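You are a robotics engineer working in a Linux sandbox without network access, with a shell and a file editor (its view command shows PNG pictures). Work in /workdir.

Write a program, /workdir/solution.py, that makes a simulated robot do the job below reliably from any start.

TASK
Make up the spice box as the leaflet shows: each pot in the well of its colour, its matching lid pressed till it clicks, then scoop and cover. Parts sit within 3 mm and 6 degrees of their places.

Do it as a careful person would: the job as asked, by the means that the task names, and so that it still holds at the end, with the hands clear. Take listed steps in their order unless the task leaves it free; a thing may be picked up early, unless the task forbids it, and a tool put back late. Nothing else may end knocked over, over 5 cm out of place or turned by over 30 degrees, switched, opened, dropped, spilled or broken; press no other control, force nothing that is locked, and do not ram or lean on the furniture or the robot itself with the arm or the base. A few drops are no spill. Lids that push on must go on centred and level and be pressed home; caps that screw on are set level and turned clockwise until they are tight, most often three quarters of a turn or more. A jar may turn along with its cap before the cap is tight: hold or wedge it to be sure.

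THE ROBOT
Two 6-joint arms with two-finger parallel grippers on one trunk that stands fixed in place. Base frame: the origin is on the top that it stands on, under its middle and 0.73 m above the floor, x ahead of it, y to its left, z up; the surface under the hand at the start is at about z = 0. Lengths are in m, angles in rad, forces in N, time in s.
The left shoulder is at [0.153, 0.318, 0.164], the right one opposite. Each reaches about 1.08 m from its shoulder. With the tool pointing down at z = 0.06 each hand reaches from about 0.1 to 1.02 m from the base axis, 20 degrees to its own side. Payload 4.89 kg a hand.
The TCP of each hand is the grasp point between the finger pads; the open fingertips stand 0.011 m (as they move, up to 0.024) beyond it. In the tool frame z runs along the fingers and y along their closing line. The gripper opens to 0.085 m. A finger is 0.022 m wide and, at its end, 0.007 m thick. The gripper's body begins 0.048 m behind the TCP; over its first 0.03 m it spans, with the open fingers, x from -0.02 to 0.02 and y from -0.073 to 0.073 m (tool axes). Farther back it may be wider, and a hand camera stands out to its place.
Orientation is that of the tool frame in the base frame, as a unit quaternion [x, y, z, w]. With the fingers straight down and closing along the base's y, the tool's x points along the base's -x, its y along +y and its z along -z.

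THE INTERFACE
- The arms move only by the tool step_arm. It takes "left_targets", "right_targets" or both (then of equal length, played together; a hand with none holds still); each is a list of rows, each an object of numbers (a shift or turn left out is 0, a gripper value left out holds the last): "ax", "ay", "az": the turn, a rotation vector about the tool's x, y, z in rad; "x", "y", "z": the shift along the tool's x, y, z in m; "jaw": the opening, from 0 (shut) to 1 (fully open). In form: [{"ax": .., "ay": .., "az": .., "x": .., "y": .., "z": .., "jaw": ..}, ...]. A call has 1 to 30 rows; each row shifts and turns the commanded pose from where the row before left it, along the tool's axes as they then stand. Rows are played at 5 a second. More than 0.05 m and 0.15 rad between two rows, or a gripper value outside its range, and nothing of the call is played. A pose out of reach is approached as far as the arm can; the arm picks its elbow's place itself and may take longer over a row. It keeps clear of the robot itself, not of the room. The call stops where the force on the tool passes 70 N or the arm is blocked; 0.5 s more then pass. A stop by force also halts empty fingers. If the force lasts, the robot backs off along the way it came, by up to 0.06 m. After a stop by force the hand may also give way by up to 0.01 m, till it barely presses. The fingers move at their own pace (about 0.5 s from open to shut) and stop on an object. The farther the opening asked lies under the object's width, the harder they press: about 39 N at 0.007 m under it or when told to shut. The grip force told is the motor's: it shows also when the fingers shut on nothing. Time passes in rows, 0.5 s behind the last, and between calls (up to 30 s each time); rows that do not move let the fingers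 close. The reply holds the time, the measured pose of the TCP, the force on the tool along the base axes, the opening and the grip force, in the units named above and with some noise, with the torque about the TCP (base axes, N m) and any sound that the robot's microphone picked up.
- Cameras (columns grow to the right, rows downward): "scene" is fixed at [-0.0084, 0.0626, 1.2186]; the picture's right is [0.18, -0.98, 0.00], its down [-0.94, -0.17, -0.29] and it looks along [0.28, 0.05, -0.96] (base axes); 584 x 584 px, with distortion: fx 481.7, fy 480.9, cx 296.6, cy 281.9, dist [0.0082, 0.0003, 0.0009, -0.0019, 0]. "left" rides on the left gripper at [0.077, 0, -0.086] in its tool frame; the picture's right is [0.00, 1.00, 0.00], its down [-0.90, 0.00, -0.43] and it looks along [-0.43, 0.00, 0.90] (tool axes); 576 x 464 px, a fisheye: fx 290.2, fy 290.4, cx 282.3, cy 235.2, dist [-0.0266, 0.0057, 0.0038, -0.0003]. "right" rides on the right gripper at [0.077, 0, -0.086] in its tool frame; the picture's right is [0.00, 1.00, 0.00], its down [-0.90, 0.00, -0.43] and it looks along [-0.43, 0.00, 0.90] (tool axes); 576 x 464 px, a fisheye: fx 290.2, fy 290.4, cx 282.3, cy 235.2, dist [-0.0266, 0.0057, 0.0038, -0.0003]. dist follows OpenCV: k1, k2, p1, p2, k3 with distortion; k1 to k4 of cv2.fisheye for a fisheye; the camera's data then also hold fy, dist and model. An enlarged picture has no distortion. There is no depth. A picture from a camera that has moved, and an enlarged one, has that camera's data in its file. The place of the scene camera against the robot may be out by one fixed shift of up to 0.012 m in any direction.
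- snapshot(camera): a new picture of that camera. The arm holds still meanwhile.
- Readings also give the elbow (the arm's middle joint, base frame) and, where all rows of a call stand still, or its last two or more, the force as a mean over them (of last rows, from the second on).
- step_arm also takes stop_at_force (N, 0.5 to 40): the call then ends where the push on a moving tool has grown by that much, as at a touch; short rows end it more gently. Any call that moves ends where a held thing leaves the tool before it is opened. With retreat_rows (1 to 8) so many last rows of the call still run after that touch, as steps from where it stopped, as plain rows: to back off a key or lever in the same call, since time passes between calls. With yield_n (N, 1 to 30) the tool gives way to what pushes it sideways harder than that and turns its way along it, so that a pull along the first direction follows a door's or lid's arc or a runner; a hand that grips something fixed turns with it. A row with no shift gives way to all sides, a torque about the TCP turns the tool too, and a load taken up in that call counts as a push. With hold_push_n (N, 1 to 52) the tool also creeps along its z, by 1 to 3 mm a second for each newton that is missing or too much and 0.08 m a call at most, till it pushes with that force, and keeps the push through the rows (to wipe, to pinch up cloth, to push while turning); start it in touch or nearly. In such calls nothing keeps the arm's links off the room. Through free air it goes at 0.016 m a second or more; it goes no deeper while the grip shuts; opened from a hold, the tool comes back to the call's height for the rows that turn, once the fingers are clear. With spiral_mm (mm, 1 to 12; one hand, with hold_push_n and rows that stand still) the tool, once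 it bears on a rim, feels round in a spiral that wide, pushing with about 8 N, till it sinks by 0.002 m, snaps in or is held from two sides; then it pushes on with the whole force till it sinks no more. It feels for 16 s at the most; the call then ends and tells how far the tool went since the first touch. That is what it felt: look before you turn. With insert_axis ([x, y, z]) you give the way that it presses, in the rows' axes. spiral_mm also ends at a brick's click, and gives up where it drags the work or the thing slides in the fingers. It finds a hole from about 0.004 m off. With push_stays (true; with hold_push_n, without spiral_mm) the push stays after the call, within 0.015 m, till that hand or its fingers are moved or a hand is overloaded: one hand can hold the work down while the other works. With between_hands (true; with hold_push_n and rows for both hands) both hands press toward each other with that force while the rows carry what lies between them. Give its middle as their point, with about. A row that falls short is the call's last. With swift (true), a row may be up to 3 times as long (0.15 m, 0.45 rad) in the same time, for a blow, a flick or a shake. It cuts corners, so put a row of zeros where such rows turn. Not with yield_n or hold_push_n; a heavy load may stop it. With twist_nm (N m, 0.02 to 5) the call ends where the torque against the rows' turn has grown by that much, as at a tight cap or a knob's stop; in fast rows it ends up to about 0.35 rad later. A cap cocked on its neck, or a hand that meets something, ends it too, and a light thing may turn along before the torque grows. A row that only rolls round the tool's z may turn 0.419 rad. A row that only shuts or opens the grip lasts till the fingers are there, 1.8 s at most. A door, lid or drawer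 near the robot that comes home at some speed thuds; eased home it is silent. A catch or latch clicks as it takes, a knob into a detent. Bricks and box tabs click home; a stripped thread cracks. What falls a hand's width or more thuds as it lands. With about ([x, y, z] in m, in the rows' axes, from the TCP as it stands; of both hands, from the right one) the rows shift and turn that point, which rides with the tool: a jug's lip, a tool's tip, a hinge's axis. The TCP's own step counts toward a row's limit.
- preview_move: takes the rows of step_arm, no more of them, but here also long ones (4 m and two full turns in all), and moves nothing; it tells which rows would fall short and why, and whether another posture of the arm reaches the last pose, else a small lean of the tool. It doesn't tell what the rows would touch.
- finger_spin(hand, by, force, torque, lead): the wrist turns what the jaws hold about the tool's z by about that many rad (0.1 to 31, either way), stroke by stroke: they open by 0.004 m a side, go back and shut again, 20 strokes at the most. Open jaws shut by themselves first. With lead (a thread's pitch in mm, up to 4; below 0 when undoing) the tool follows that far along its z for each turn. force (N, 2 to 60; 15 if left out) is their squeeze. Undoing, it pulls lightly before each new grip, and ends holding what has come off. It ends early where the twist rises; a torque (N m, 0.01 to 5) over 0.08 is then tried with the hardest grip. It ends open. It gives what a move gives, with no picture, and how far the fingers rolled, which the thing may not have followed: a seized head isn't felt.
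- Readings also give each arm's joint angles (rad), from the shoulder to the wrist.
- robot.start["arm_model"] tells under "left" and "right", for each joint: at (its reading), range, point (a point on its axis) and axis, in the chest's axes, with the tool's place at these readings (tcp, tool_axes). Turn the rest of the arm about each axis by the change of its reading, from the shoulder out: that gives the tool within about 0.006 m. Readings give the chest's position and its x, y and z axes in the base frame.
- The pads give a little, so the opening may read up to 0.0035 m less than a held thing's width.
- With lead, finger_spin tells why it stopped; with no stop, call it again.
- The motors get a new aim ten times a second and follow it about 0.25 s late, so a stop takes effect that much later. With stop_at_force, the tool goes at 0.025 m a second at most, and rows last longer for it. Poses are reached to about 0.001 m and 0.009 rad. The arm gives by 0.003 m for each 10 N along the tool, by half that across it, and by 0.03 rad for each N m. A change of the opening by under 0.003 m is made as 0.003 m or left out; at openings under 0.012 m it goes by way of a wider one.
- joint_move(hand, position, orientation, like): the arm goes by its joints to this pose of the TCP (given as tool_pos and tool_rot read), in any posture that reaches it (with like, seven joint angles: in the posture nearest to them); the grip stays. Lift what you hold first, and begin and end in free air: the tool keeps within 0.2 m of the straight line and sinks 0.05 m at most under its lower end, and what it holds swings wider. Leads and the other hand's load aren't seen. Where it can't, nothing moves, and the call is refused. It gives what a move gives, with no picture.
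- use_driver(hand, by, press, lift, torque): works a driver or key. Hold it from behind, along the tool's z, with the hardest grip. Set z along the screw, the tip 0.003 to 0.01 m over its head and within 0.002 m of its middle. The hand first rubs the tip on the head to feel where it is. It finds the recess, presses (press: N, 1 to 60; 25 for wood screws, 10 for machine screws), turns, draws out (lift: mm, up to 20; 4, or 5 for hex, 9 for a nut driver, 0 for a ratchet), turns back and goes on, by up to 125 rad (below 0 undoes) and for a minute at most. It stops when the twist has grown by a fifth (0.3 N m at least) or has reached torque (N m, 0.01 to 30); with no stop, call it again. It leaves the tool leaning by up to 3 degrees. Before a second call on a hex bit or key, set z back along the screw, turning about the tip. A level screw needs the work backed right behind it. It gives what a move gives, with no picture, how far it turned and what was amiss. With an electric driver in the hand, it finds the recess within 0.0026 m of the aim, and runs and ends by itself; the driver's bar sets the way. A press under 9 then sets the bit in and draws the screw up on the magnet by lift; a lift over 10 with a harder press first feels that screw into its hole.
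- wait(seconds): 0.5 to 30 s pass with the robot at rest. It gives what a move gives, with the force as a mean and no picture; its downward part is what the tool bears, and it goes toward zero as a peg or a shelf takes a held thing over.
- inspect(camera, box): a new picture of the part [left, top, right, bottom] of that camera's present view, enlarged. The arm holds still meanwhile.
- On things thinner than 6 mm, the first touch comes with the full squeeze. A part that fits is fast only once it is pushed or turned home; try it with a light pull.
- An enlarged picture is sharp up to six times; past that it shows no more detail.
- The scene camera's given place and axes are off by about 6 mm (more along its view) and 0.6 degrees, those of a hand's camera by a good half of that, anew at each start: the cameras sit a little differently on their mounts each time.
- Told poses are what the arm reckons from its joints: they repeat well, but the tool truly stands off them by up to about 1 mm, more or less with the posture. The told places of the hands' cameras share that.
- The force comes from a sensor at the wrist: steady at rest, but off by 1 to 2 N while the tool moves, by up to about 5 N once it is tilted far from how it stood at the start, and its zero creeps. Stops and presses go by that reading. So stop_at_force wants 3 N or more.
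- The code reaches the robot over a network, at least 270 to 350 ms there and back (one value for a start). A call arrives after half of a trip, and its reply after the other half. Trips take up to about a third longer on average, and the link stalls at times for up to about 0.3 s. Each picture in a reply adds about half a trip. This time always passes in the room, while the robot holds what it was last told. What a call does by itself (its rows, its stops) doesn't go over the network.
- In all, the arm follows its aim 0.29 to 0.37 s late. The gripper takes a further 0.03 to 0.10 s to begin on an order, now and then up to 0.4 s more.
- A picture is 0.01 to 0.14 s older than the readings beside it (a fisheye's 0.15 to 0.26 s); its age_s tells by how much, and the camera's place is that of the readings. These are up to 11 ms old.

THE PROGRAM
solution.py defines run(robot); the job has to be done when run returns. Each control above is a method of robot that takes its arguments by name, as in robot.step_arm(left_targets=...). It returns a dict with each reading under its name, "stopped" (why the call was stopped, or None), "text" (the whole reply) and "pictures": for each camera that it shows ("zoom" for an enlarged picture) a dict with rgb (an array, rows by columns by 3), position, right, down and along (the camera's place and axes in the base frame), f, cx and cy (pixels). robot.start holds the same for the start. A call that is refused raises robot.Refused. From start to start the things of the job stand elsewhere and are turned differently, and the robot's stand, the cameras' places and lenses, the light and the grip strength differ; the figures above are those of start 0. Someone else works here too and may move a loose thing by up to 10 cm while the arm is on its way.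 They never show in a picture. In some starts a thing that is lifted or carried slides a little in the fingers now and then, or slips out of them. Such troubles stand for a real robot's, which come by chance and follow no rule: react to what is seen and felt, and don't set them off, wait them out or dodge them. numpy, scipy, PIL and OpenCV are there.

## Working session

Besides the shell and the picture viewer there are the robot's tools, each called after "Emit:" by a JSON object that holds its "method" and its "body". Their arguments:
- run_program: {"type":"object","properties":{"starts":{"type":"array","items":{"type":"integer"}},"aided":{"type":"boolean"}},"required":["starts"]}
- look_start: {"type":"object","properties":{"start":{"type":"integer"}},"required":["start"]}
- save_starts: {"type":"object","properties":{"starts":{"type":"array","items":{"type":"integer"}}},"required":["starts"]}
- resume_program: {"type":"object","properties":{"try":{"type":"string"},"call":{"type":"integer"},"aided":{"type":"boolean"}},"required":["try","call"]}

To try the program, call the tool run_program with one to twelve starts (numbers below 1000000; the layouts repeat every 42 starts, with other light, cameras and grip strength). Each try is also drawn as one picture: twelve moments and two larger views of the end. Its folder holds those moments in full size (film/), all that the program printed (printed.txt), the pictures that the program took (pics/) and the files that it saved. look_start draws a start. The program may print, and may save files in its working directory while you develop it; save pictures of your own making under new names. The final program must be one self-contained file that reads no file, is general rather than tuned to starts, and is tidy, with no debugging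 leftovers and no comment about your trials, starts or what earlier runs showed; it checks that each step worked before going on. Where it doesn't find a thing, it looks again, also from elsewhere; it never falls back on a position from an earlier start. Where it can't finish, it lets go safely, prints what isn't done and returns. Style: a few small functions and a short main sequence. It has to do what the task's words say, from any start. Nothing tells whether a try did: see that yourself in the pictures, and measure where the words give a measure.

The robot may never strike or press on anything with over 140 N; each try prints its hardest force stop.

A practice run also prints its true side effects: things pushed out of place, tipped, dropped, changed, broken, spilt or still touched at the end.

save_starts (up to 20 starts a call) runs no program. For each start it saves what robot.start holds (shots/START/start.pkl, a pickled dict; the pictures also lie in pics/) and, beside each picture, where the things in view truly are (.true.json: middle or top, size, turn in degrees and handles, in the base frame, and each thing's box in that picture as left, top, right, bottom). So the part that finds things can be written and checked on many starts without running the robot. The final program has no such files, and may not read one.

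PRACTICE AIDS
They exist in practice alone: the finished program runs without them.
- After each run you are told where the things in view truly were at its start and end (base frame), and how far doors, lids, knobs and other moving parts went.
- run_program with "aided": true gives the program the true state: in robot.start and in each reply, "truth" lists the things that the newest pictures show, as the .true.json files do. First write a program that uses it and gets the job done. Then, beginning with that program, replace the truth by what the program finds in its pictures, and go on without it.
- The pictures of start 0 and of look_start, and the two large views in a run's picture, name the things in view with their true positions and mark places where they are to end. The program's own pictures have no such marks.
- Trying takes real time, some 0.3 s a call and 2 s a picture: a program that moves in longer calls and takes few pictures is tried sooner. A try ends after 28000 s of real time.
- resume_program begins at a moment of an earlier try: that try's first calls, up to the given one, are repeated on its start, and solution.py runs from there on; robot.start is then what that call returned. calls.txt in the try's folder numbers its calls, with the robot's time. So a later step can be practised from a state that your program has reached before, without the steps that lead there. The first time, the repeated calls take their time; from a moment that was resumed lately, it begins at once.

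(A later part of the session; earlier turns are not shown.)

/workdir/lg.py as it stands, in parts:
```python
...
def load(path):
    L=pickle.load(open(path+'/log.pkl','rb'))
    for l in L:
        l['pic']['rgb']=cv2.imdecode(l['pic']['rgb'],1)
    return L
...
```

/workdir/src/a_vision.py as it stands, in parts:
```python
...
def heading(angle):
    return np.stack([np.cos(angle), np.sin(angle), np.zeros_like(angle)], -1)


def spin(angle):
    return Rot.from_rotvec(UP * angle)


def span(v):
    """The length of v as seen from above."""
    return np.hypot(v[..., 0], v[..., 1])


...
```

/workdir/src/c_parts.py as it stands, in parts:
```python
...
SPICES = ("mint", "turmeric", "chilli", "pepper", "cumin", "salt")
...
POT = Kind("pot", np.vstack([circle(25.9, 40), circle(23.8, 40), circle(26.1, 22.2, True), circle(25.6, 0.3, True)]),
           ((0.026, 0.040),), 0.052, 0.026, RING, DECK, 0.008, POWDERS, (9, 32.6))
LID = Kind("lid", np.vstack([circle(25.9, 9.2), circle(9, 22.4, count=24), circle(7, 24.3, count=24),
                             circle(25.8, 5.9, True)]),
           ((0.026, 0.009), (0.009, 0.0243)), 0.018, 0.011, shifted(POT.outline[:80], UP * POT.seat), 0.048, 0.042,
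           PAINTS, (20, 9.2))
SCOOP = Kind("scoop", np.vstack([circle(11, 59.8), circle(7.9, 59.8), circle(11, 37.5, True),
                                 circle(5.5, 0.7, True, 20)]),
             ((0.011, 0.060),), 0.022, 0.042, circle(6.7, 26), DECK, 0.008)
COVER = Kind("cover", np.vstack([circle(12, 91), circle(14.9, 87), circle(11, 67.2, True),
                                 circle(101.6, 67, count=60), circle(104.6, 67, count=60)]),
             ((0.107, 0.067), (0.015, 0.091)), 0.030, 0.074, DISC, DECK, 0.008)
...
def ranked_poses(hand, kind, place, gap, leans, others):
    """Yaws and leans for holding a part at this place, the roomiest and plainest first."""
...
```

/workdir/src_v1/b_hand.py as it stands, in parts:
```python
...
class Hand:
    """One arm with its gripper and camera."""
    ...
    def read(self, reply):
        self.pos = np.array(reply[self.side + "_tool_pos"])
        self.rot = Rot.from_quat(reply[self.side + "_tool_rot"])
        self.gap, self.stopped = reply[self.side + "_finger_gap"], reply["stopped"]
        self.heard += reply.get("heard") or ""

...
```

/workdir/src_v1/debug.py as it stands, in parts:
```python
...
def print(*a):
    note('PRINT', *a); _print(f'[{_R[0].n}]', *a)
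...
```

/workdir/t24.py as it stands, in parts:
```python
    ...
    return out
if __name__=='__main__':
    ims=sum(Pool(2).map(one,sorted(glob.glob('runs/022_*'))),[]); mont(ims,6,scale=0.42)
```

```bash
cd /workdir && ls runs | tail -25 && ls runs/021_start61 && tail -30 runs/021_start61/notes.txt && cat env.py lg.py
```

```text
018_start58
019_start49
020_start15
020_start45
020_start49
020_start58
021_start52
021_start53
021_start54
021_start55
021_start56
021_start58
021_start59
021_start60
021_start61
021_start84
021_start85
021_start86
022_start0
022_start1
022_start2
022_start3
022_start4
022_start5
022_start6
calls.txt
film
film.png
log.pkl
notes.txt
pics
printed.txt
solution.py
 354 p152  683.9 examine cover [0.3421 -0.3815 0.0048] 0.716
 354 p152  683.9 PRINT there is no room to hold the pepper lid
 361 p158  732.4 examine pot [0.3183 -0.1614 0.0089] 0.719
 362 p159  732.4 examine pot [0.3184 -0.1613 0.0086] 0.698
 363 p160  732.4 examine pot [0.4265 -0.1620 0.0244] 0.405
 364 p161  732.4 examine pot [0.3699 -0.2083 0.0346] 0.357
 365 p162  732.4 examine pot [0.4262 -0.1623 0.0250] 0.315
 366 p163  732.4 examine pot [0.2062 -0.4180 0.0004] 0.426
 367 p164  732.4 examine lid [0.2009 -0.4181 0.0031] 0.796
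 368 p165  732.4 examine lid [0.3788 -0.1901 0.0427] 0.844
 369 p166  732.4 examine lid [0.4333 -0.1507 0.0434] 0.694
 370 p167  732.4 examine lid [0.3183 -0.1613 0.0397] 0.419
 371 p168  732.4 examine scoop [0.2091 -0.4179 0.0071] 0.311
 372 p169  732.4 examine cover [0.3422 -0.3811 0.0050] 0.704
 372 p169  732.4 PRINT there is no room to hold the pepper lid
 379 p175  773.1 examine pot [0.3185 -0.1619 0.0089] 0.701
 380 p176  773.1 examine pot [0.4273 -0.1617 0.0233] 0.390
 381 p177  773.1 examine pot [0.3185 -0.1617 0.0086] 0.675
 382 p178  773.1 examine pot [0.2063 -0.4182 0.0003] 0.415
 383 p179  773.1 examine pot [0.3701 -0.2086 0.0367] 0.391
 384 p180  773.1 examine pot [0.4197 -0.1730 0.0378] 0.425
 385 p181  773.1 examine lid [0.2008 -0.4185 0.0026] 0.775
 386 p182  773.1 examine lid [0.3791 -0.1902 0.0421] 0.857
 387 p183  773.1 examine lid [0.4335 -0.1511 0.0433] 0.859
 388 p184  773.1 examine lid [0.3185 -0.1615 0.0393] 0.418
 389 p185  773.1 examine scoop [0.2094 -0.4180 0.0076] 0.280
 390 p186  773.1 examine scoop [0.3476 -0.3786 0.0308] 0.205
 391 p187  773.1 examine cover [0.3423 -0.3814 0.0049] 0.708
 391 p187  773.1 PRINT there is no room to hold the pepper lid
 392 p187  814.7 PRINT Not done: pepper lid, cumin lid, salt lid, scoop, cover
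for f in ('src/a_vision.py','src/b_hand.py','src/c_parts.py','lg.py'): exec(open(f).read())
def note(*a): pass
import pickle,sys,time,glob
from PIL import Image
def load(path):
    L=pickle.load(open(path+'/log.pkl','rb'))
    for l in L:
        l['pic']['rgb']=cv2.imdecode(l['pic']['rgb'],1)
    return L
def mk(l,m=None):
    R=Rot.from_quat(l['rot']); return View(l['pic'],l['mount'] if m is None else m,l['pos']+finger_boxes(l['gap'])@R.as_matrix().T)
def draw(v,items=(),edges=False):
    im=v.rgb.copy(); im[v.open==0]=im[v.open==0]//2+np.array([0,0,70],np.uint8)
    if edges:
        w=np.linalg.norm(v.edges,axis=2)[...,None]; im=(im*(1-w)+w*np.array([255,0,255])).astype(np.uint8)
    for ol,p,*r in items:
        r=r[0] if r else LEVEL
        for u in v.pixels(p+r.apply(ol[:,0])): cv2.circle(im,(int(round(u[0])),int(round(u[1]))),1,(0,255,255),-1)
    return im
def mont(ims,cols,path='v/a.png',scale=1):
    h=max(i.shape[0] for i in ims); w=max(i.shape[1] for i in ims)
    W=np.zeros((h*((len(ims)+cols-1)//cols),w*cols,3),np.uint8)
    for k,i in enumerate(ims): W[h*(k//cols):h*(k//cols)+i.shape[0],w*(k%cols):w*(k%cols)+i.shape[1]]=i
    if scale!=1: W=cv2.resize(W,None,fx=scale,fy=scale,interpolation=cv2.INTER_AREA)
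    Image.fromarray(W).save(path)
def tr(l): return {t['name']:t for t in l['truth']}
```

View /workdir/runs/021_start61/film.png

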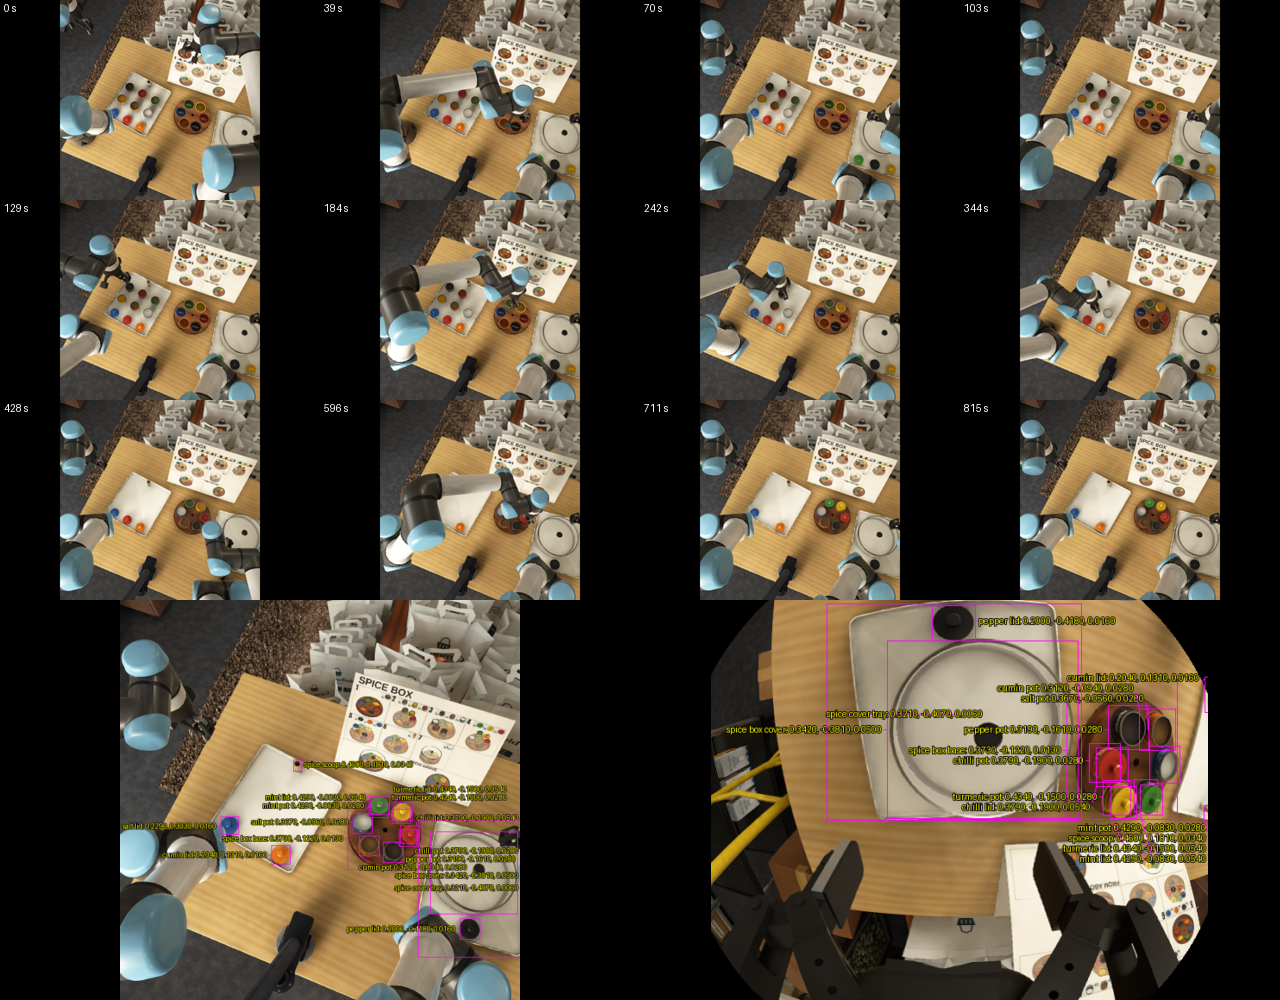

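```bash
cd /workdir && python - <<'E'
exec(open('env.py').read())
import json
for s in (0,1,2,3):
    f=glob.glob(f'shots/{s}/**/*scene*.true.json',recursive=True)
    if not f: continue
    T=json.load(open(f[0])); T=T if isinstance(T,list) else T.get('things',T)
    print(s)
    for t in T:
        print('  ',t['name'],np.round(t.get('middle',t.get('top')),3),np.round(t['size'],3),t.get('turn'))
    if s==1: break
E
```

```text
0Traceback (most recent call last):
  File "<stdin>", line 9, in <module>
    return _wrapfunc(a, 'round', decimals=decimals, out=out)
    return _wrapit(obj, method, *args, **kwds)
    result = getattr(arr, method)(*args, **kwds)
TypeError: unsupported operand type(s) for *: 'NoneType' and 'float'
```

```bash
cd /workdir && python - <<'E'
exec(open('env.py').read())
L=load('runs/021_start61')
seen={}
for l in L:
    for t in l['truth'] or []:
        seen.setdefault(t['name'],t)
for n,t in seen.items(): print(n,{k:v for k,v in t.items() if k not in('name','box')})
last={}
for l in L:
    for t in l['truth'] or []:
        if 'cover' in t['name']:
            key=t['name']; v=np.round(t.get('middle',t.get('top')),3).tolist()
            if last.get(key)!=v: print(l['call'],l['name'],key,v); last[key]=v
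E
grep -n "==" runs/021_start61/notes.txt | head -12
```

```text
spice box base {'centre': [0.373, -0.122, 0.013], 'size': [0.214, 0.214, 0.026], 'yaw': -85.0, 'tilt': 0, 'foot_top_z': [0.0, 0.026]}
chilli pot {'centre': [0.386, 0.192, 0.024], 'size': [0.052, 0.052, 0.04], 'yaw': -98.0, 'tilt': 0, 'foot_top_z': [0.004, 0.044]}
turmeric pot {'centre': [0.314, 0.291, 0.024], 'size': [0.052, 0.052, 0.04], 'yaw': -98.0, 'tilt': 0, 'foot_top_z': [0.004, 0.044]}
mint pot {'centre': [0.373, 0.106, 0.024], 'size': [0.052, 0.052, 0.04], 'yaw': -98.0, 'tilt': 0, 'foot_top_z': [0.004, 0.044]}
salt pot {'centre': [0.289, 0.118, 0.024], 'size': [0.052, 0.052, 0.04], 'yaw': -98.0, 'tilt': 0, 'foot_top_z': [0.004, 0.044]}
cumin pot {'centre': [0.302, 0.204, 0.024], 'size': [0.052, 0.052, 0.04], 'yaw': -98.0, 'tilt': 0, 'foot_top_z': [0.004, 0.044]}
pepper pot {'centre': [0.399, 0.278, 0.024], 'size': [0.052, 0.052, 0.04], 'yaw': -98.0, 'tilt': 0, 'foot_top_z': [0.004, 0.044]}
spice scoop {'centre': [0.46, 0.181, 0.034], 'size': [0.022, 0.022, 0.06], 'yaw': -98.0, 'tilt': 0, 'foot_top_z': [0.004, 0.064]}
spice box cover {'centre': [0.362, -0.403, 0.05], 'size': [0.215, 0.215, 0.091], 'yaw': -85.0, 'tilt': 0, 'foot_top_z': [0.004, 0.095]}
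chilli lid {'centre': [0.217, 0.217, 0.016], 'size': [0.052, 0.052, 0.024], 'yaw': -98.0, 'tilt': 0, 'foot_top_z': [0.004, 0.028]}
turmeric lid {'centre': [0.208, -0.505, 0.016], 'size': [0.052, 0.052, 0.024], 'yaw': -85.0, 'tilt': 0, 'foot_top_z': [0.004, 0.028]}
mint lid {'centre': [0.193, -0.331, 0.016], 'size': [0.052, 0.052, 0.024], 'yaw': -85.0, 'tilt': 0, 'foot_top_z': [0.004, 0.028]}
salt lid {'centre': [0.229, 0.303, 0.016], 'size': [0.052, 0.052, 0.024], 'yaw': -98.0, 'tilt': 0, 'foot_top_z': [0.004, 0.028]}
cumin lid {'centre': [0.204, 0.131, 0.016], 'size': [0.052, 0.052, 0.024], 'yaw': -98.0, 'tilt': 0, 'foot_top_z': [0.004, 0.028]}
pepper lid {'centre': [0.2, -0.418, 0.016], 'size': [0.052, 0.052, 0.024], 'yaw': -85.0, 'tilt': 0, 'foot_top_z': [0.004, 0.028]}
spice pot tray {'centre': [0.336, 0.199, 0.01], 'size': [0.28, 0.31, 0.02], 'yaw': -98.0, 'tilt': 0, 'foot_top_z': [0.0, 0.02]}
spice box leaflet {'centre': [0.627, -0.118, 0.133], 'size': [0.42, 0.193, 0.265], 'yaw': -89.0, 'tilt': 0, 'foot_top_z': [0.0, 0.265]}
spice cover tray {'centre': [0.321, -0.407, 0.006], 'size': [0.28, 0.31, 0.012], 'yaw': -85.0, 'tilt': 0, 'foot_top_z': [0.0, 0.012]}
55:  80 p61   108.7 == mint pot
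66: 101 p67   183.9 == turmeric pot
77: 123 p73   230.8 == chilli pot
88: 148 p79   278.8 == pepper pot
99: 173 p85   329.1 == cumin pot
110: 194 p91   372.4 == salt pot
121: 216 p97   415.2 == mint lid
133: 246 p103  480.0 == turmeric lid
145: 277 p109  544.5 == chilli lid
157: 306 p115  604.1 == pepper lidTraceback (most recent call last):
  File "<stdin>", line 12, in <module>
    return _wrapfunc(a, 'round', decimals=decimals, out=out)
    return _wrapit(obj, method, *args, **kwds)
    result = getattr(arr, method)(*args, **kwds)
TypeError: unsupported operand type(s) for *: 'NoneType' and 'float'
```

```bash
cd /workdir && cat t23.py && python t23.py 'runs/01[468]*' 2>&1 | tail -30; python t23.py 'runs/021*' | tail -14; ls shots | head -50
```

```text
import pickle,glob,sys,numpy as np
for run in sorted(glob.glob(sys.argv[1])):
    try: L=pickle.load(open(run+'/log.pkl','rb'))
    except Exception: continue
    last={}; held=set()
    N=open(run+'/notes.txt').read().split('\n')
    for l in L:
        if l['held']!='None': held.add(l['held'])
        for t in l['truth'] or []:
            n=t['name']; c=np.array(t['centre'])
            if n in last and np.linalg.norm((c-last[n][0])[:2])>0.008 and abs(c[2]-last[n][0][2])<0.003 and not any(n.endswith(h) for h in held):
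                cur=[x.split(None,4)[-1] for x in N if ' == ' in x and last[n][1]-30<int(x.split()[0])<=l['call']]
                print(run[5:],n,last[n][0][:2],'->',c[:2],'%.3f'%np.linalg.norm(c-last[n][0]),'calls',last[n][1],l['call'],cur)
            last[n]=(c,l['call'])
014_start6 turmeric pot [0.307 0.319] -> [0.279 0.307] 0.030 calls 87 90 ['turmeric pot', 'turmeric pot']
014_start7 salt pot [0.304 0.142] -> [0.331 0.216] 0.079 calls 170 173 ['cumin pot', 'salt pot', 'salt pot']
016_start10 cumin pot [0.317 0.22 ] -> [0.342 0.316] 0.099 calls 157 160 ['pepper pot', 'cumin pot']
016_start15 chilli lid [0.228 0.208] -> [0.283 0.176] 0.064 calls 288 291 ['chilli lid']
016_start2 chilli lid [0.225 0.267] -> [0.319 0.235] 0.099 calls 276 279 ['chilli lid']
016_start3 turmeric pot [0.318 0.258] -> [0.347 0.221] 0.047 calls 130 133 ['turmeric pot']
016_start4 pepper pot [0.406 0.319] -> [0.345 0.311] 0.062 calls 141 144 ['chilli pot', 'pepper pot']
016_start5 pepper pot [0.393 0.298] -> [0.335 0.295] 0.058 calls 135 138 ['chilli pot', 'pepper pot']
018_start42 cumin pot [0.306 0.23 ] -> [0.39  0.211] 0.086 calls 155 158 ['pepper pot', 'cumin pot']
018_start45 chilli lid [0.227 0.176] -> [0.29 0.12] 0.084 calls 312 315 ['chilli lid']
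018_start48 pepper pot [0.392 0.313] -> [0.33  0.301] 0.063 calls 132 135 ['chilli pot', 'pepper pot']
018_start51 pepper lid [ 0.191 -0.372] -> [ 0.22  -0.443] 0.077 calls 312 315 ['pepper lid']
018_start57 chilli pot [0.399 0.212] -> [0.378 0.125] 0.089 calls 114 123 ['chilli pot']
021_start55 cumin pot [0.308 0.176] -> [0.297 0.162] 0.018 calls 180 188 ['cumin pot']
021_start55 cumin pot [0.297 0.162] -> [0.298 0.171] 0.009 calls 221 229 []
021_start58 pepper pot [0.377 0.296] -> [0.307 0.267] 0.076 calls 156 159 ['chilli pot', 'pepper pot']
021_start59 salt lid [0.216 0.307] -> [0.254 0.259] 0.061 calls 387 390 ['salt lid']
021_start61 spice box cover [ 0.362 -0.403] -> [ 0.342 -0.381] 0.030 calls 240 249 ['mint lid', 'turmeric lid']
0
1
10
11
12
13
14
15
16
17
18
19
2
3
4
5
6
7
8
9
```

```bash
cd /workdir && cat > t25.py <<'E'
exec(open('env.py').read())
import json
class H:
    awkward=[]
    def __init__(s,y): s.foot=np.array([0.153,y,0])
    bearing=Hand.bearing; wrist=Hand.wrist
HS=[H(-0.318),H(0.318)]
rng=np.random.default_rng(0)
def layout(s):
    T={}
    for f in glob.glob(f'shots/{s}/**/*.true.json',recursive=True):
        J=json.load(open(f))
        for t in (J if isinstance(J,list) else J['things']): T[t['name']]=t
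    return T
order=[f'{s} {k}' for k in('pot','lid') for s in SPICES]+['spice scoop','spice box cover']
KIND=lambda n: POT if n.endswith('pot') else LID if n.endswith('lid') else SCOOP if n.endswith('scoop') else COVER
def feasible(n,P,base):
    k=KIND(n); h=min(HS,key=lambda h:span(h.foot-P[n]))
    others=[(P[m],KIND(m).bulk) for m in P if m!=n]+[(base,((0.107,0.066),))]
    return len(ranked_poses(h,k,P[n],k.width+0.016,np.radians([0,*range(10,50,5)]),others))>0
def on_tray(T,p,r,was):
    for n in('spice pot tray','spice cover tray'):
        t=T[n]; R=spin(np.radians(t['yaw'])).inv(); c=np.array(t['centre'])*[1,1,0]
        if (np.abs(R.apply(was-c)[:2])<np.array(t['size'][:2])/2).all():
            return (np.abs(R.apply(p-c)[:2])<np.array(t['size'][:2])/2-r-0.003).all()
if __name__=='__main__':
  res={}
  for s in range(20):
    T=layout(s)
    if not all(n in T for n in order+['spice pot tray','spice cover tray']): print(s,'missing',[n for n in order if n not in T]); continue
    base=np.array(T['spice box base']['centre'])*[1,1,0]
    for i,n in enumerate(order[:-1]):
        P={m:np.r_[T[m]['centre'][:2],0.004] for m in order[i:]}
        for mover in (n,'spice box cover') if P[n][1]<0 else (n,):
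            got=0
            for _ in range(400):
                p=P[mover]+heading(rng.uniform(0,7))*rng.uniform(0.03,0.1)
                if not on_tray(T,p,KIND(mover).radius,P[mover]) or any(span(p-P[m])<KIND(m).radius+KIND(mover).radius+0.008 for m in P if m!=mover): continue
                Q=dict(P); Q[mover]=p
                ok=feasible(n,Q,base)
                res.setdefault((KIND(n).name,'cover tray' if P[n][1]<0 else 'pot tray','self' if mover==n else 'cover'),[]).append(ok)
                if not ok: print(s,n,mover,np.round(P[mover][:2],3),np.round(p[:2],3),'foot %.3f'%min(span(h.foot-Q[n]) for h in HS),'gap %.3f'%min(span(Q[n]-Q[m])-KIND(m).radius-KIND(n).radius for m in Q if m!=n))
                got+=1
                if got==3: break
  for k,v in res.items(): print(k,len(v),np.mean(v))
E
time python t25.py 2>&1 | tail -70
```

```text
0 missing []
1 missing []
2 missing []
3 missing []
4 missing []
5 missing []
6 missing []
7 missing []
8 missing []
9 missing []
10 missing []
11 missing []
12 missing []
13 missing []
14 missing []
15 missing []
16 missing []
17 missing []
18 missing []
19 missing []
real	0m0.522s
user	0m0.615s
sys	0m0.071s
```

```bash
cd /workdir && python - <<'E'
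exec(open('t25.py').read().split("if __name__")[0])
for s in (0,1): print(list(layout(s)))
E
python - <<'E'
import re
s=open('/workdir/t25.py').read()
s=s.replace("""    T={}
    for f in glob.glob(f'shots/{s}/**/*.true.json',recursive=True):
        J=json.load(open(f))
        for t in (J if isinstance(J,list) else J['things']): T[t['name']]=t
    return T""","""    T={}
    run=[r for k in (s,s+42) for r in glob.glob(f'runs/01[68]_start{k}')+glob.glob(f'runs/021_start{k}')]
    if not run: return T
    for l in pickle.load(open(run[0]+'/log.pkl','rb')):
        for t in l['truth'] or []: T.setdefault(t['name'],t)
    return T""")
open('/workdir/t25.py','w').write(s)
E
time python t25.py 2>&1 | tail -70
```

```text
['spice box base', 'chilli pot', 'turmeric pot', 'mint pot', 'salt pot', 'cumin pot', 'pepper pot', 'spice scoop', 'spice box cover', 'chilli lid', 'turmeric lid', 'mint lid', 'salt lid', 'cumin lid', 'pepper lid', 'spice box leaflet']
['spice box base', 'chilli pot', 'turmeric pot', 'mint pot', 'salt pot', 'cumin pot', 'pepper pot', 'spice scoop', 'spice box cover', 'chilli lid', 'turmeric lid', 'mint lid', 'salt lid', 'cumin lid', 'pepper lid', 'spice box leaflet']
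9 pepper lid spice box cover [ 0.352 -0.363] [ 0.332 -0.337] foot 0.066 gap 0.012
10 mint lid mint lid [ 0.199 -0.278] [ 0.225 -0.3  ] foot 0.075 gap 0.017
10 mint lid spice box cover [ 0.365 -0.357] [ 0.349 -0.386] foot 0.061 gap 0.035
10 mint lid spice box cover [ 0.365 -0.357] [ 0.351 -0.384] foot 0.061 gap 0.035
10 mint lid spice box cover [ 0.365 -0.357] [ 0.347 -0.332] foot 0.061 gap 0.024
10 pepper lid pepper lid [ 0.203 -0.365] [ 0.22  -0.304] foot 0.068 gap 0.022
10 pepper lid spice box cover [ 0.365 -0.357] [ 0.348 -0.33 ] foot 0.069 gap 0.016
10 pepper lid spice box cover [ 0.365 -0.357] [ 0.346 -0.388] foot 0.069 gap 0.012
10 pepper lid spice box cover [ 0.365 -0.357] [ 0.347 -0.333] foot 0.069 gap 0.014
11 mint lid spice box cover [ 0.364 -0.366] [ 0.356 -0.337] foot 0.069 gap 0.032
11 mint lid spice box cover [ 0.364 -0.366] [ 0.343 -0.343] foot 0.069 gap 0.022
11 pepper lid pepper lid [ 0.202 -0.359] [ 0.222 -0.388] foot 0.098 gap 0.011
11 pepper lid spice box cover [ 0.364 -0.366] [ 0.346 -0.34 ] foot 0.064 gap 0.012
11 pepper lid spice box cover [ 0.364 -0.366] [ 0.345 -0.338] foot 0.064 gap 0.011
11 pepper lid spice box cover [ 0.364 -0.366] [ 0.342 -0.394] foot 0.064 gap 0.012
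12 mint lid mint lid [ 0.212 -0.257] [ 0.234 -0.288] foot 0.087 gap 0.010
12 mint lid mint lid [ 0.212 -0.257] [ 0.246 -0.285] foot 0.098 gap 0.008
12 pepper lid spice box cover [ 0.369 -0.354] [ 0.347 -0.323] foot 0.060 gap 0.008
12 pepper lid spice box cover [ 0.369 -0.354] [ 0.349 -0.327] foot 0.060 gap 0.010
12 pepper lid spice box cover [ 0.369 -0.354] [ 0.348 -0.382] foot 0.060 gap 0.013
13 mint lid mint lid [ 0.218 -0.294] [ 0.261 -0.306] foot 0.108 gap 0.008
13 mint lid mint lid [ 0.218 -0.294] [ 0.263 -0.302] foot 0.111 gap 0.010
13 mint lid spice box cover [ 0.373 -0.392] [ 0.361 -0.361] foot 0.069 gap 0.025
13 mint lid spice box cover [ 0.373 -0.392] [ 0.361 -0.362] foot 0.069 gap 0.026
13 pepper lid pepper lid [ 0.212 -0.381] [ 0.233 -0.359] foot 0.090 gap 0.011
13 pepper lid spice box cover [ 0.373 -0.392] [ 0.364 -0.362] foot 0.086 gap 0.020
13 pepper lid spice box cover [ 0.373 -0.392] [ 0.354 -0.365] foot 0.086 gap 0.010
13 pepper lid spice box cover [ 0.373 -0.392] [ 0.359 -0.362] foot 0.086 gap 0.015
14 pepper lid pepper lid [ 0.212 -0.341] [ 0.231 -0.289] foot 0.084 gap 0.031
14 pepper lid pepper lid [ 0.212 -0.341] [ 0.222 -0.308] foot 0.070 gap 0.030
14 pepper lid spice box cover [ 0.371 -0.374] [ 0.353 -0.343] foot 0.063 gap 0.008
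14 pepper lid spice box cover [ 0.371 -0.374] [ 0.354 -0.401] foot 0.063 gap 0.021
14 pepper lid spice box cover [ 0.371 -0.374] [ 0.344 -0.399] foot 0.063 gap 0.012
15 pepper lid pepper lid [ 0.197 -0.33 ] [ 0.202 -0.365] foot 0.068 gap 0.024
15 pepper lid spice box cover [ 0.358 -0.352] [ 0.337 -0.379] foot 0.046 gap 0.016
15 pepper lid spice box cover [ 0.358 -0.352] [ 0.347 -0.321] foot 0.046 gap 0.018
15 pepper lid spice box cover [ 0.358 -0.352] [ 0.332 -0.376] foot 0.046 gap 0.010
16 mint lid mint lid [ 0.216 -0.294] [ 0.232 -0.327] foot 0.079 gap 0.010
16 mint lid mint lid [ 0.216 -0.294] [ 0.244 -0.305] foot 0.092 gap 0.023
16 mint lid spice box cover [ 0.357 -0.412] [ 0.329 -0.433] foot 0.067 gap 0.035
16 mint lid spice box cover [ 0.357 -0.412] [ 0.333 -0.43 ] foot 0.067 gap 0.035
16 mint lid spice box cover [ 0.357 -0.412] [ 0.352 -0.382] foot 0.067 gap 0.029
16 pepper lid pepper lid [ 0.198 -0.379] [ 0.232 -0.346] foot 0.084 gap 0.008
16 pepper lid spice box cover [ 0.357 -0.412] [ 0.331 -0.433] foot 0.076 gap 0.011
16 pepper lid spice box cover [ 0.357 -0.412] [ 0.331 -0.428] foot 0.076 gap 0.009
16 pepper lid spice box cover [ 0.357 -0.412] [ 0.345 -0.381] foot 0.076 gap 0.014
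17 mint lid mint lid [ 0.184 -0.268] [ 0.213 -0.277] foot 0.073 gap 0.021
17 mint lid spice box cover [ 0.355 -0.337] [ 0.344 -0.309] foot 0.059 gap 0.032
17 mint lid spice box cover [ 0.355 -0.337] [ 0.336 -0.368] foot 0.059 gap 0.036
17 mint lid spice box cover [ 0.355 -0.337] [ 0.331 -0.317] foot 0.059 gap 0.021
17 pepper lid spice box cover [ 0.355 -0.337] [ 0.328 -0.31 ] foot 0.055 gap 0.009
17 pepper lid spice box cover [ 0.355 -0.337] [ 0.329 -0.313] foot 0.055 gap 0.008
17 pepper lid spice box cover [ 0.355 -0.337] [ 0.348 -0.307] foot 0.055 gap 0.029
18 mint lid mint lid [ 0.192 -0.284] [ 0.222 -0.3  ] foot 0.072 gap 0.017
18 mint lid spice box cover [ 0.361 -0.358] [ 0.346 -0.387] foot 0.052 gap 0.035
18 mint lid spice box cover [ 0.361 -0.358] [ 0.336 -0.335] foot 0.052 gap 0.020
18 mint lid spice box cover [ 0.361 -0.358] [ 0.347 -0.386] foot 0.052 gap 0.035
18 pepper lid pepper lid [ 0.199 -0.371] [ 0.221 -0.304] foot 0.070 gap 0.017
18 pepper lid spice box cover [ 0.361 -0.358] [ 0.338 -0.336] foot 0.070 gap 0.010
19 mint lid mint lid [ 0.193 -0.331] [ 0.251 -0.313] foot 0.098 gap 0.011
19 mint lid mint lid [ 0.193 -0.331] [ 0.223 -0.318] foot 0.070 gap 0.030
19 mint lid mint lid [ 0.193 -0.331] [ 0.224 -0.314] foot 0.071 gap 0.031
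19 mint lid spice box cover [ 0.362 -0.403] [ 0.347 -0.433] foot 0.042 gap 0.035
19 mint lid spice box cover [ 0.362 -0.403] [ 0.342 -0.376] foot 0.042 gap 0.023
19 mint lid spice box cover [ 0.362 -0.403] [ 0.341 -0.428] foot 0.042 gap 0.035
('pot', 'pot tray', 'self') 360 1.0
('lid', 'cover tray', 'self') 180 0.75
('lid', 'cover tray', 'cover') 171 0.5263157894736842
('lid', 'pot tray', 'self') 180 1.0
('scoop', 'pot tray', 'self') 60 1.0
real	1m4.569s
user	1m4.264s
sys	0m0.247s
```

```bash
cd /workdir && python - <<'E'
import pickle,numpy as np
s=pickle.load(open('shots/0/start.pkl','rb'))
for k in ('left','right'):
    m=s['arm_model'][k]; print(k,np.round(m['point'],3).tolist(),np.round(m['axis'],2).tolist(),m['range'])
E
```

```text
left [[0.06, 0.42, 0.0], [0.153, 0.318, 0.0], [0.153, 0.318, 0.0], [0.043, 0.395, 0.424], [0.334, 0.658, 0.441], [0.419, 0.564, 0.441], [0.493, 0.631, 0.341]] [[0.0, 0.0, -1.0], [-0.67, 0.74, 0.0], [0.0, 0.0, 0.0], [-0.67, 0.74, 0.0], [0.67, -0.74, 0.0], [0.74, 0.67, 0.0], [-0.0, -0.0, 1.0]] [[-2.96706, 2.96706], [-1.65806, 1.95477], [0.0, 0.0], [0.03491, 2.86234], [-1.15192, 4.76475], [-2.96706, 2.96706], [-3.05433, 3.05433]]
right [[0.06, -0.42, 0.0], [-0.012, -0.302, 0.0], [-0.012, -0.302, 0.0], [0.125, -0.372, 0.417], [0.456, -0.169, 0.474], [0.39, -0.06, 0.474], [0.475, -0.008, 0.374]] [[0.0, 0.0, 1.0], [-0.52, 0.85, 0.0], [0.0, 0.0, 0.0], [-0.52, 0.85, 0.0], [0.52, -0.85, 0.0], [-0.85, -0.52, -0.0], [0.0, 0.0, -1.0]] [[-2.96706, 2.96706], [-1.65806, 1.95477], [0.0, 0.0], [0.03491, 2.86234], [-1.15192, 4.76475], [-2.96706, 2.96706], [-3.05433, 3.05433]]
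```

```bash
cd /workdir && sed -i 's/np.array(\[0.153,y,0\])/np.array([0.06,y,0])/; s/H(-0.318),H(0.318)/H(-0.42),H(0.42)/' t25.py && time python t25.py 2>&1 | tail -50
```

```text
0 turmeric lid spice box cover [ 0.366 -0.334] [ 0.344 -0.357] foot 0.141 gap 0.021
0 pepper lid spice box cover [ 0.366 -0.334] [ 0.346 -0.309] foot 0.171 gap 0.010
0 pepper lid spice box cover [ 0.366 -0.334] [ 0.345 -0.307] foot 0.171 gap 0.010
1 pepper lid spice box cover [ 0.382 -0.338] [ 0.36  -0.312] foot 0.177 gap 0.011
1 pepper lid spice box cover [ 0.382 -0.338] [ 0.359 -0.312] foot 0.177 gap 0.010
1 pepper lid spice box cover [ 0.382 -0.338] [ 0.359 -0.315] foot 0.177 gap 0.009
2 pepper lid spice box cover [ 0.38  -0.348] [ 0.359 -0.326] foot 0.176 gap 0.009
2 pepper lid spice box cover [ 0.38  -0.348] [ 0.358 -0.325] foot 0.176 gap 0.008
3 pepper lid spice box cover [ 0.362 -0.425] [ 0.342 -0.451] foot 0.145 gap 0.016
3 pepper lid spice box cover [ 0.362 -0.425] [ 0.336 -0.45 ] foot 0.145 gap 0.011
4 pepper lid spice box cover [ 0.375 -0.369] [ 0.352 -0.396] foot 0.164 gap 0.010
5 turmeric lid turmeric lid [ 0.206 -0.414] [ 0.239 -0.386] foot 0.182 gap 0.010
6 pepper lid spice box cover [ 0.373 -0.361] [ 0.351 -0.332] foot 0.161 gap 0.010
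6 pepper lid spice box cover [ 0.373 -0.361] [ 0.353 -0.385] foot 0.161 gap 0.010
6 pepper lid spice box cover [ 0.373 -0.361] [ 0.353 -0.332] foot 0.161 gap 0.012
7 pepper lid pepper lid [ 0.198 -0.385] [ 0.213 -0.357] foot 0.166 gap 0.011
7 pepper lid spice box cover [ 0.357 -0.352] [ 0.33  -0.326] foot 0.142 gap 0.011
7 pepper lid spice box cover [ 0.357 -0.352] [ 0.35  -0.381] foot 0.142 gap 0.019
7 pepper lid spice box cover [ 0.357 -0.352] [ 0.346 -0.381] foot 0.142 gap 0.015
8 turmeric lid turmeric lid [ 0.186 -0.416] [ 0.228 -0.405] foot 0.169 gap 0.008
8 turmeric lid spice box cover [ 0.356 -0.345] [ 0.333 -0.371] foot 0.126 gap 0.021
8 pepper lid spice box cover [ 0.356 -0.345] [ 0.34  -0.314] foot 0.162 gap 0.013
9 pepper lid spice box cover [ 0.352 -0.363] [ 0.329 -0.337] foot 0.140 gap 0.009
9 pepper lid spice box cover [ 0.352 -0.363] [ 0.332 -0.337] foot 0.140 gap 0.012
10 turmeric lid turmeric lid [ 0.208 -0.452] [ 0.238 -0.422] foot 0.178 gap 0.010
10 pepper lid spice box cover [ 0.365 -0.357] [ 0.346 -0.388] foot 0.153 gap 0.012
11 pepper lid spice box cover [ 0.364 -0.366] [ 0.346 -0.34 ] foot 0.155 gap 0.012
11 pepper lid spice box cover [ 0.364 -0.366] [ 0.345 -0.338] foot 0.155 gap 0.011
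12 turmeric lid spice box cover [ 0.369 -0.354] [ 0.345 -0.378] foot 0.141 gap 0.020
12 pepper lid spice box cover [ 0.369 -0.354] [ 0.347 -0.323] foot 0.165 gap 0.008
12 pepper lid spice box cover [ 0.369 -0.354] [ 0.349 -0.327] foot 0.165 gap 0.010
13 pepper lid spice box cover [ 0.373 -0.392] [ 0.354 -0.365] foot 0.157 gap 0.010
14 pepper lid spice box cover [ 0.371 -0.374] [ 0.353 -0.343] foot 0.171 gap 0.008
16 turmeric lid spice box cover [ 0.357 -0.412] [ 0.333 -0.434] foot 0.128 gap 0.023
16 turmeric lid spice box cover [ 0.357 -0.412] [ 0.332 -0.429] foot 0.128 gap 0.023
16 pepper lid pepper lid [ 0.198 -0.379] [ 0.215 -0.447] foot 0.158 gap 0.013
16 pepper lid spice box cover [ 0.357 -0.412] [ 0.331 -0.433] foot 0.144 gap 0.011
16 pepper lid spice box cover [ 0.357 -0.412] [ 0.331 -0.428] foot 0.144 gap 0.009
16 pepper lid spice box cover [ 0.357 -0.412] [ 0.345 -0.381] foot 0.144 gap 0.014
17 pepper lid spice box cover [ 0.355 -0.337] [ 0.328 -0.31 ] foot 0.149 gap 0.009
17 pepper lid spice box cover [ 0.355 -0.337] [ 0.329 -0.313] foot 0.149 gap 0.008
18 pepper lid spice box cover [ 0.361 -0.358] [ 0.338 -0.336] foot 0.147 gap 0.010
19 pepper lid spice box cover [ 0.362 -0.403] [ 0.35  -0.431] foot 0.140 gap 0.018
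19 pepper lid spice box cover [ 0.362 -0.403] [ 0.347 -0.375] foot 0.140 gap 0.020
19 pepper lid spice box cover [ 0.362 -0.403] [ 0.339 -0.38 ] foot 0.140 gap 0.011
('pot', 'pot tray', 'self') 360 1.0
('lid', 'cover tray', 'self') 180 0.9722222222222222
('lid', 'cover tray', 'cover') 171 0.7602339181286549
('lid', 'pot tray', 'self') 180 1.0
('scoop', 'pot tray', 'self') 60 1.0
real	1m3.705s
user	1m3.416s
sys	0m0.243s
```

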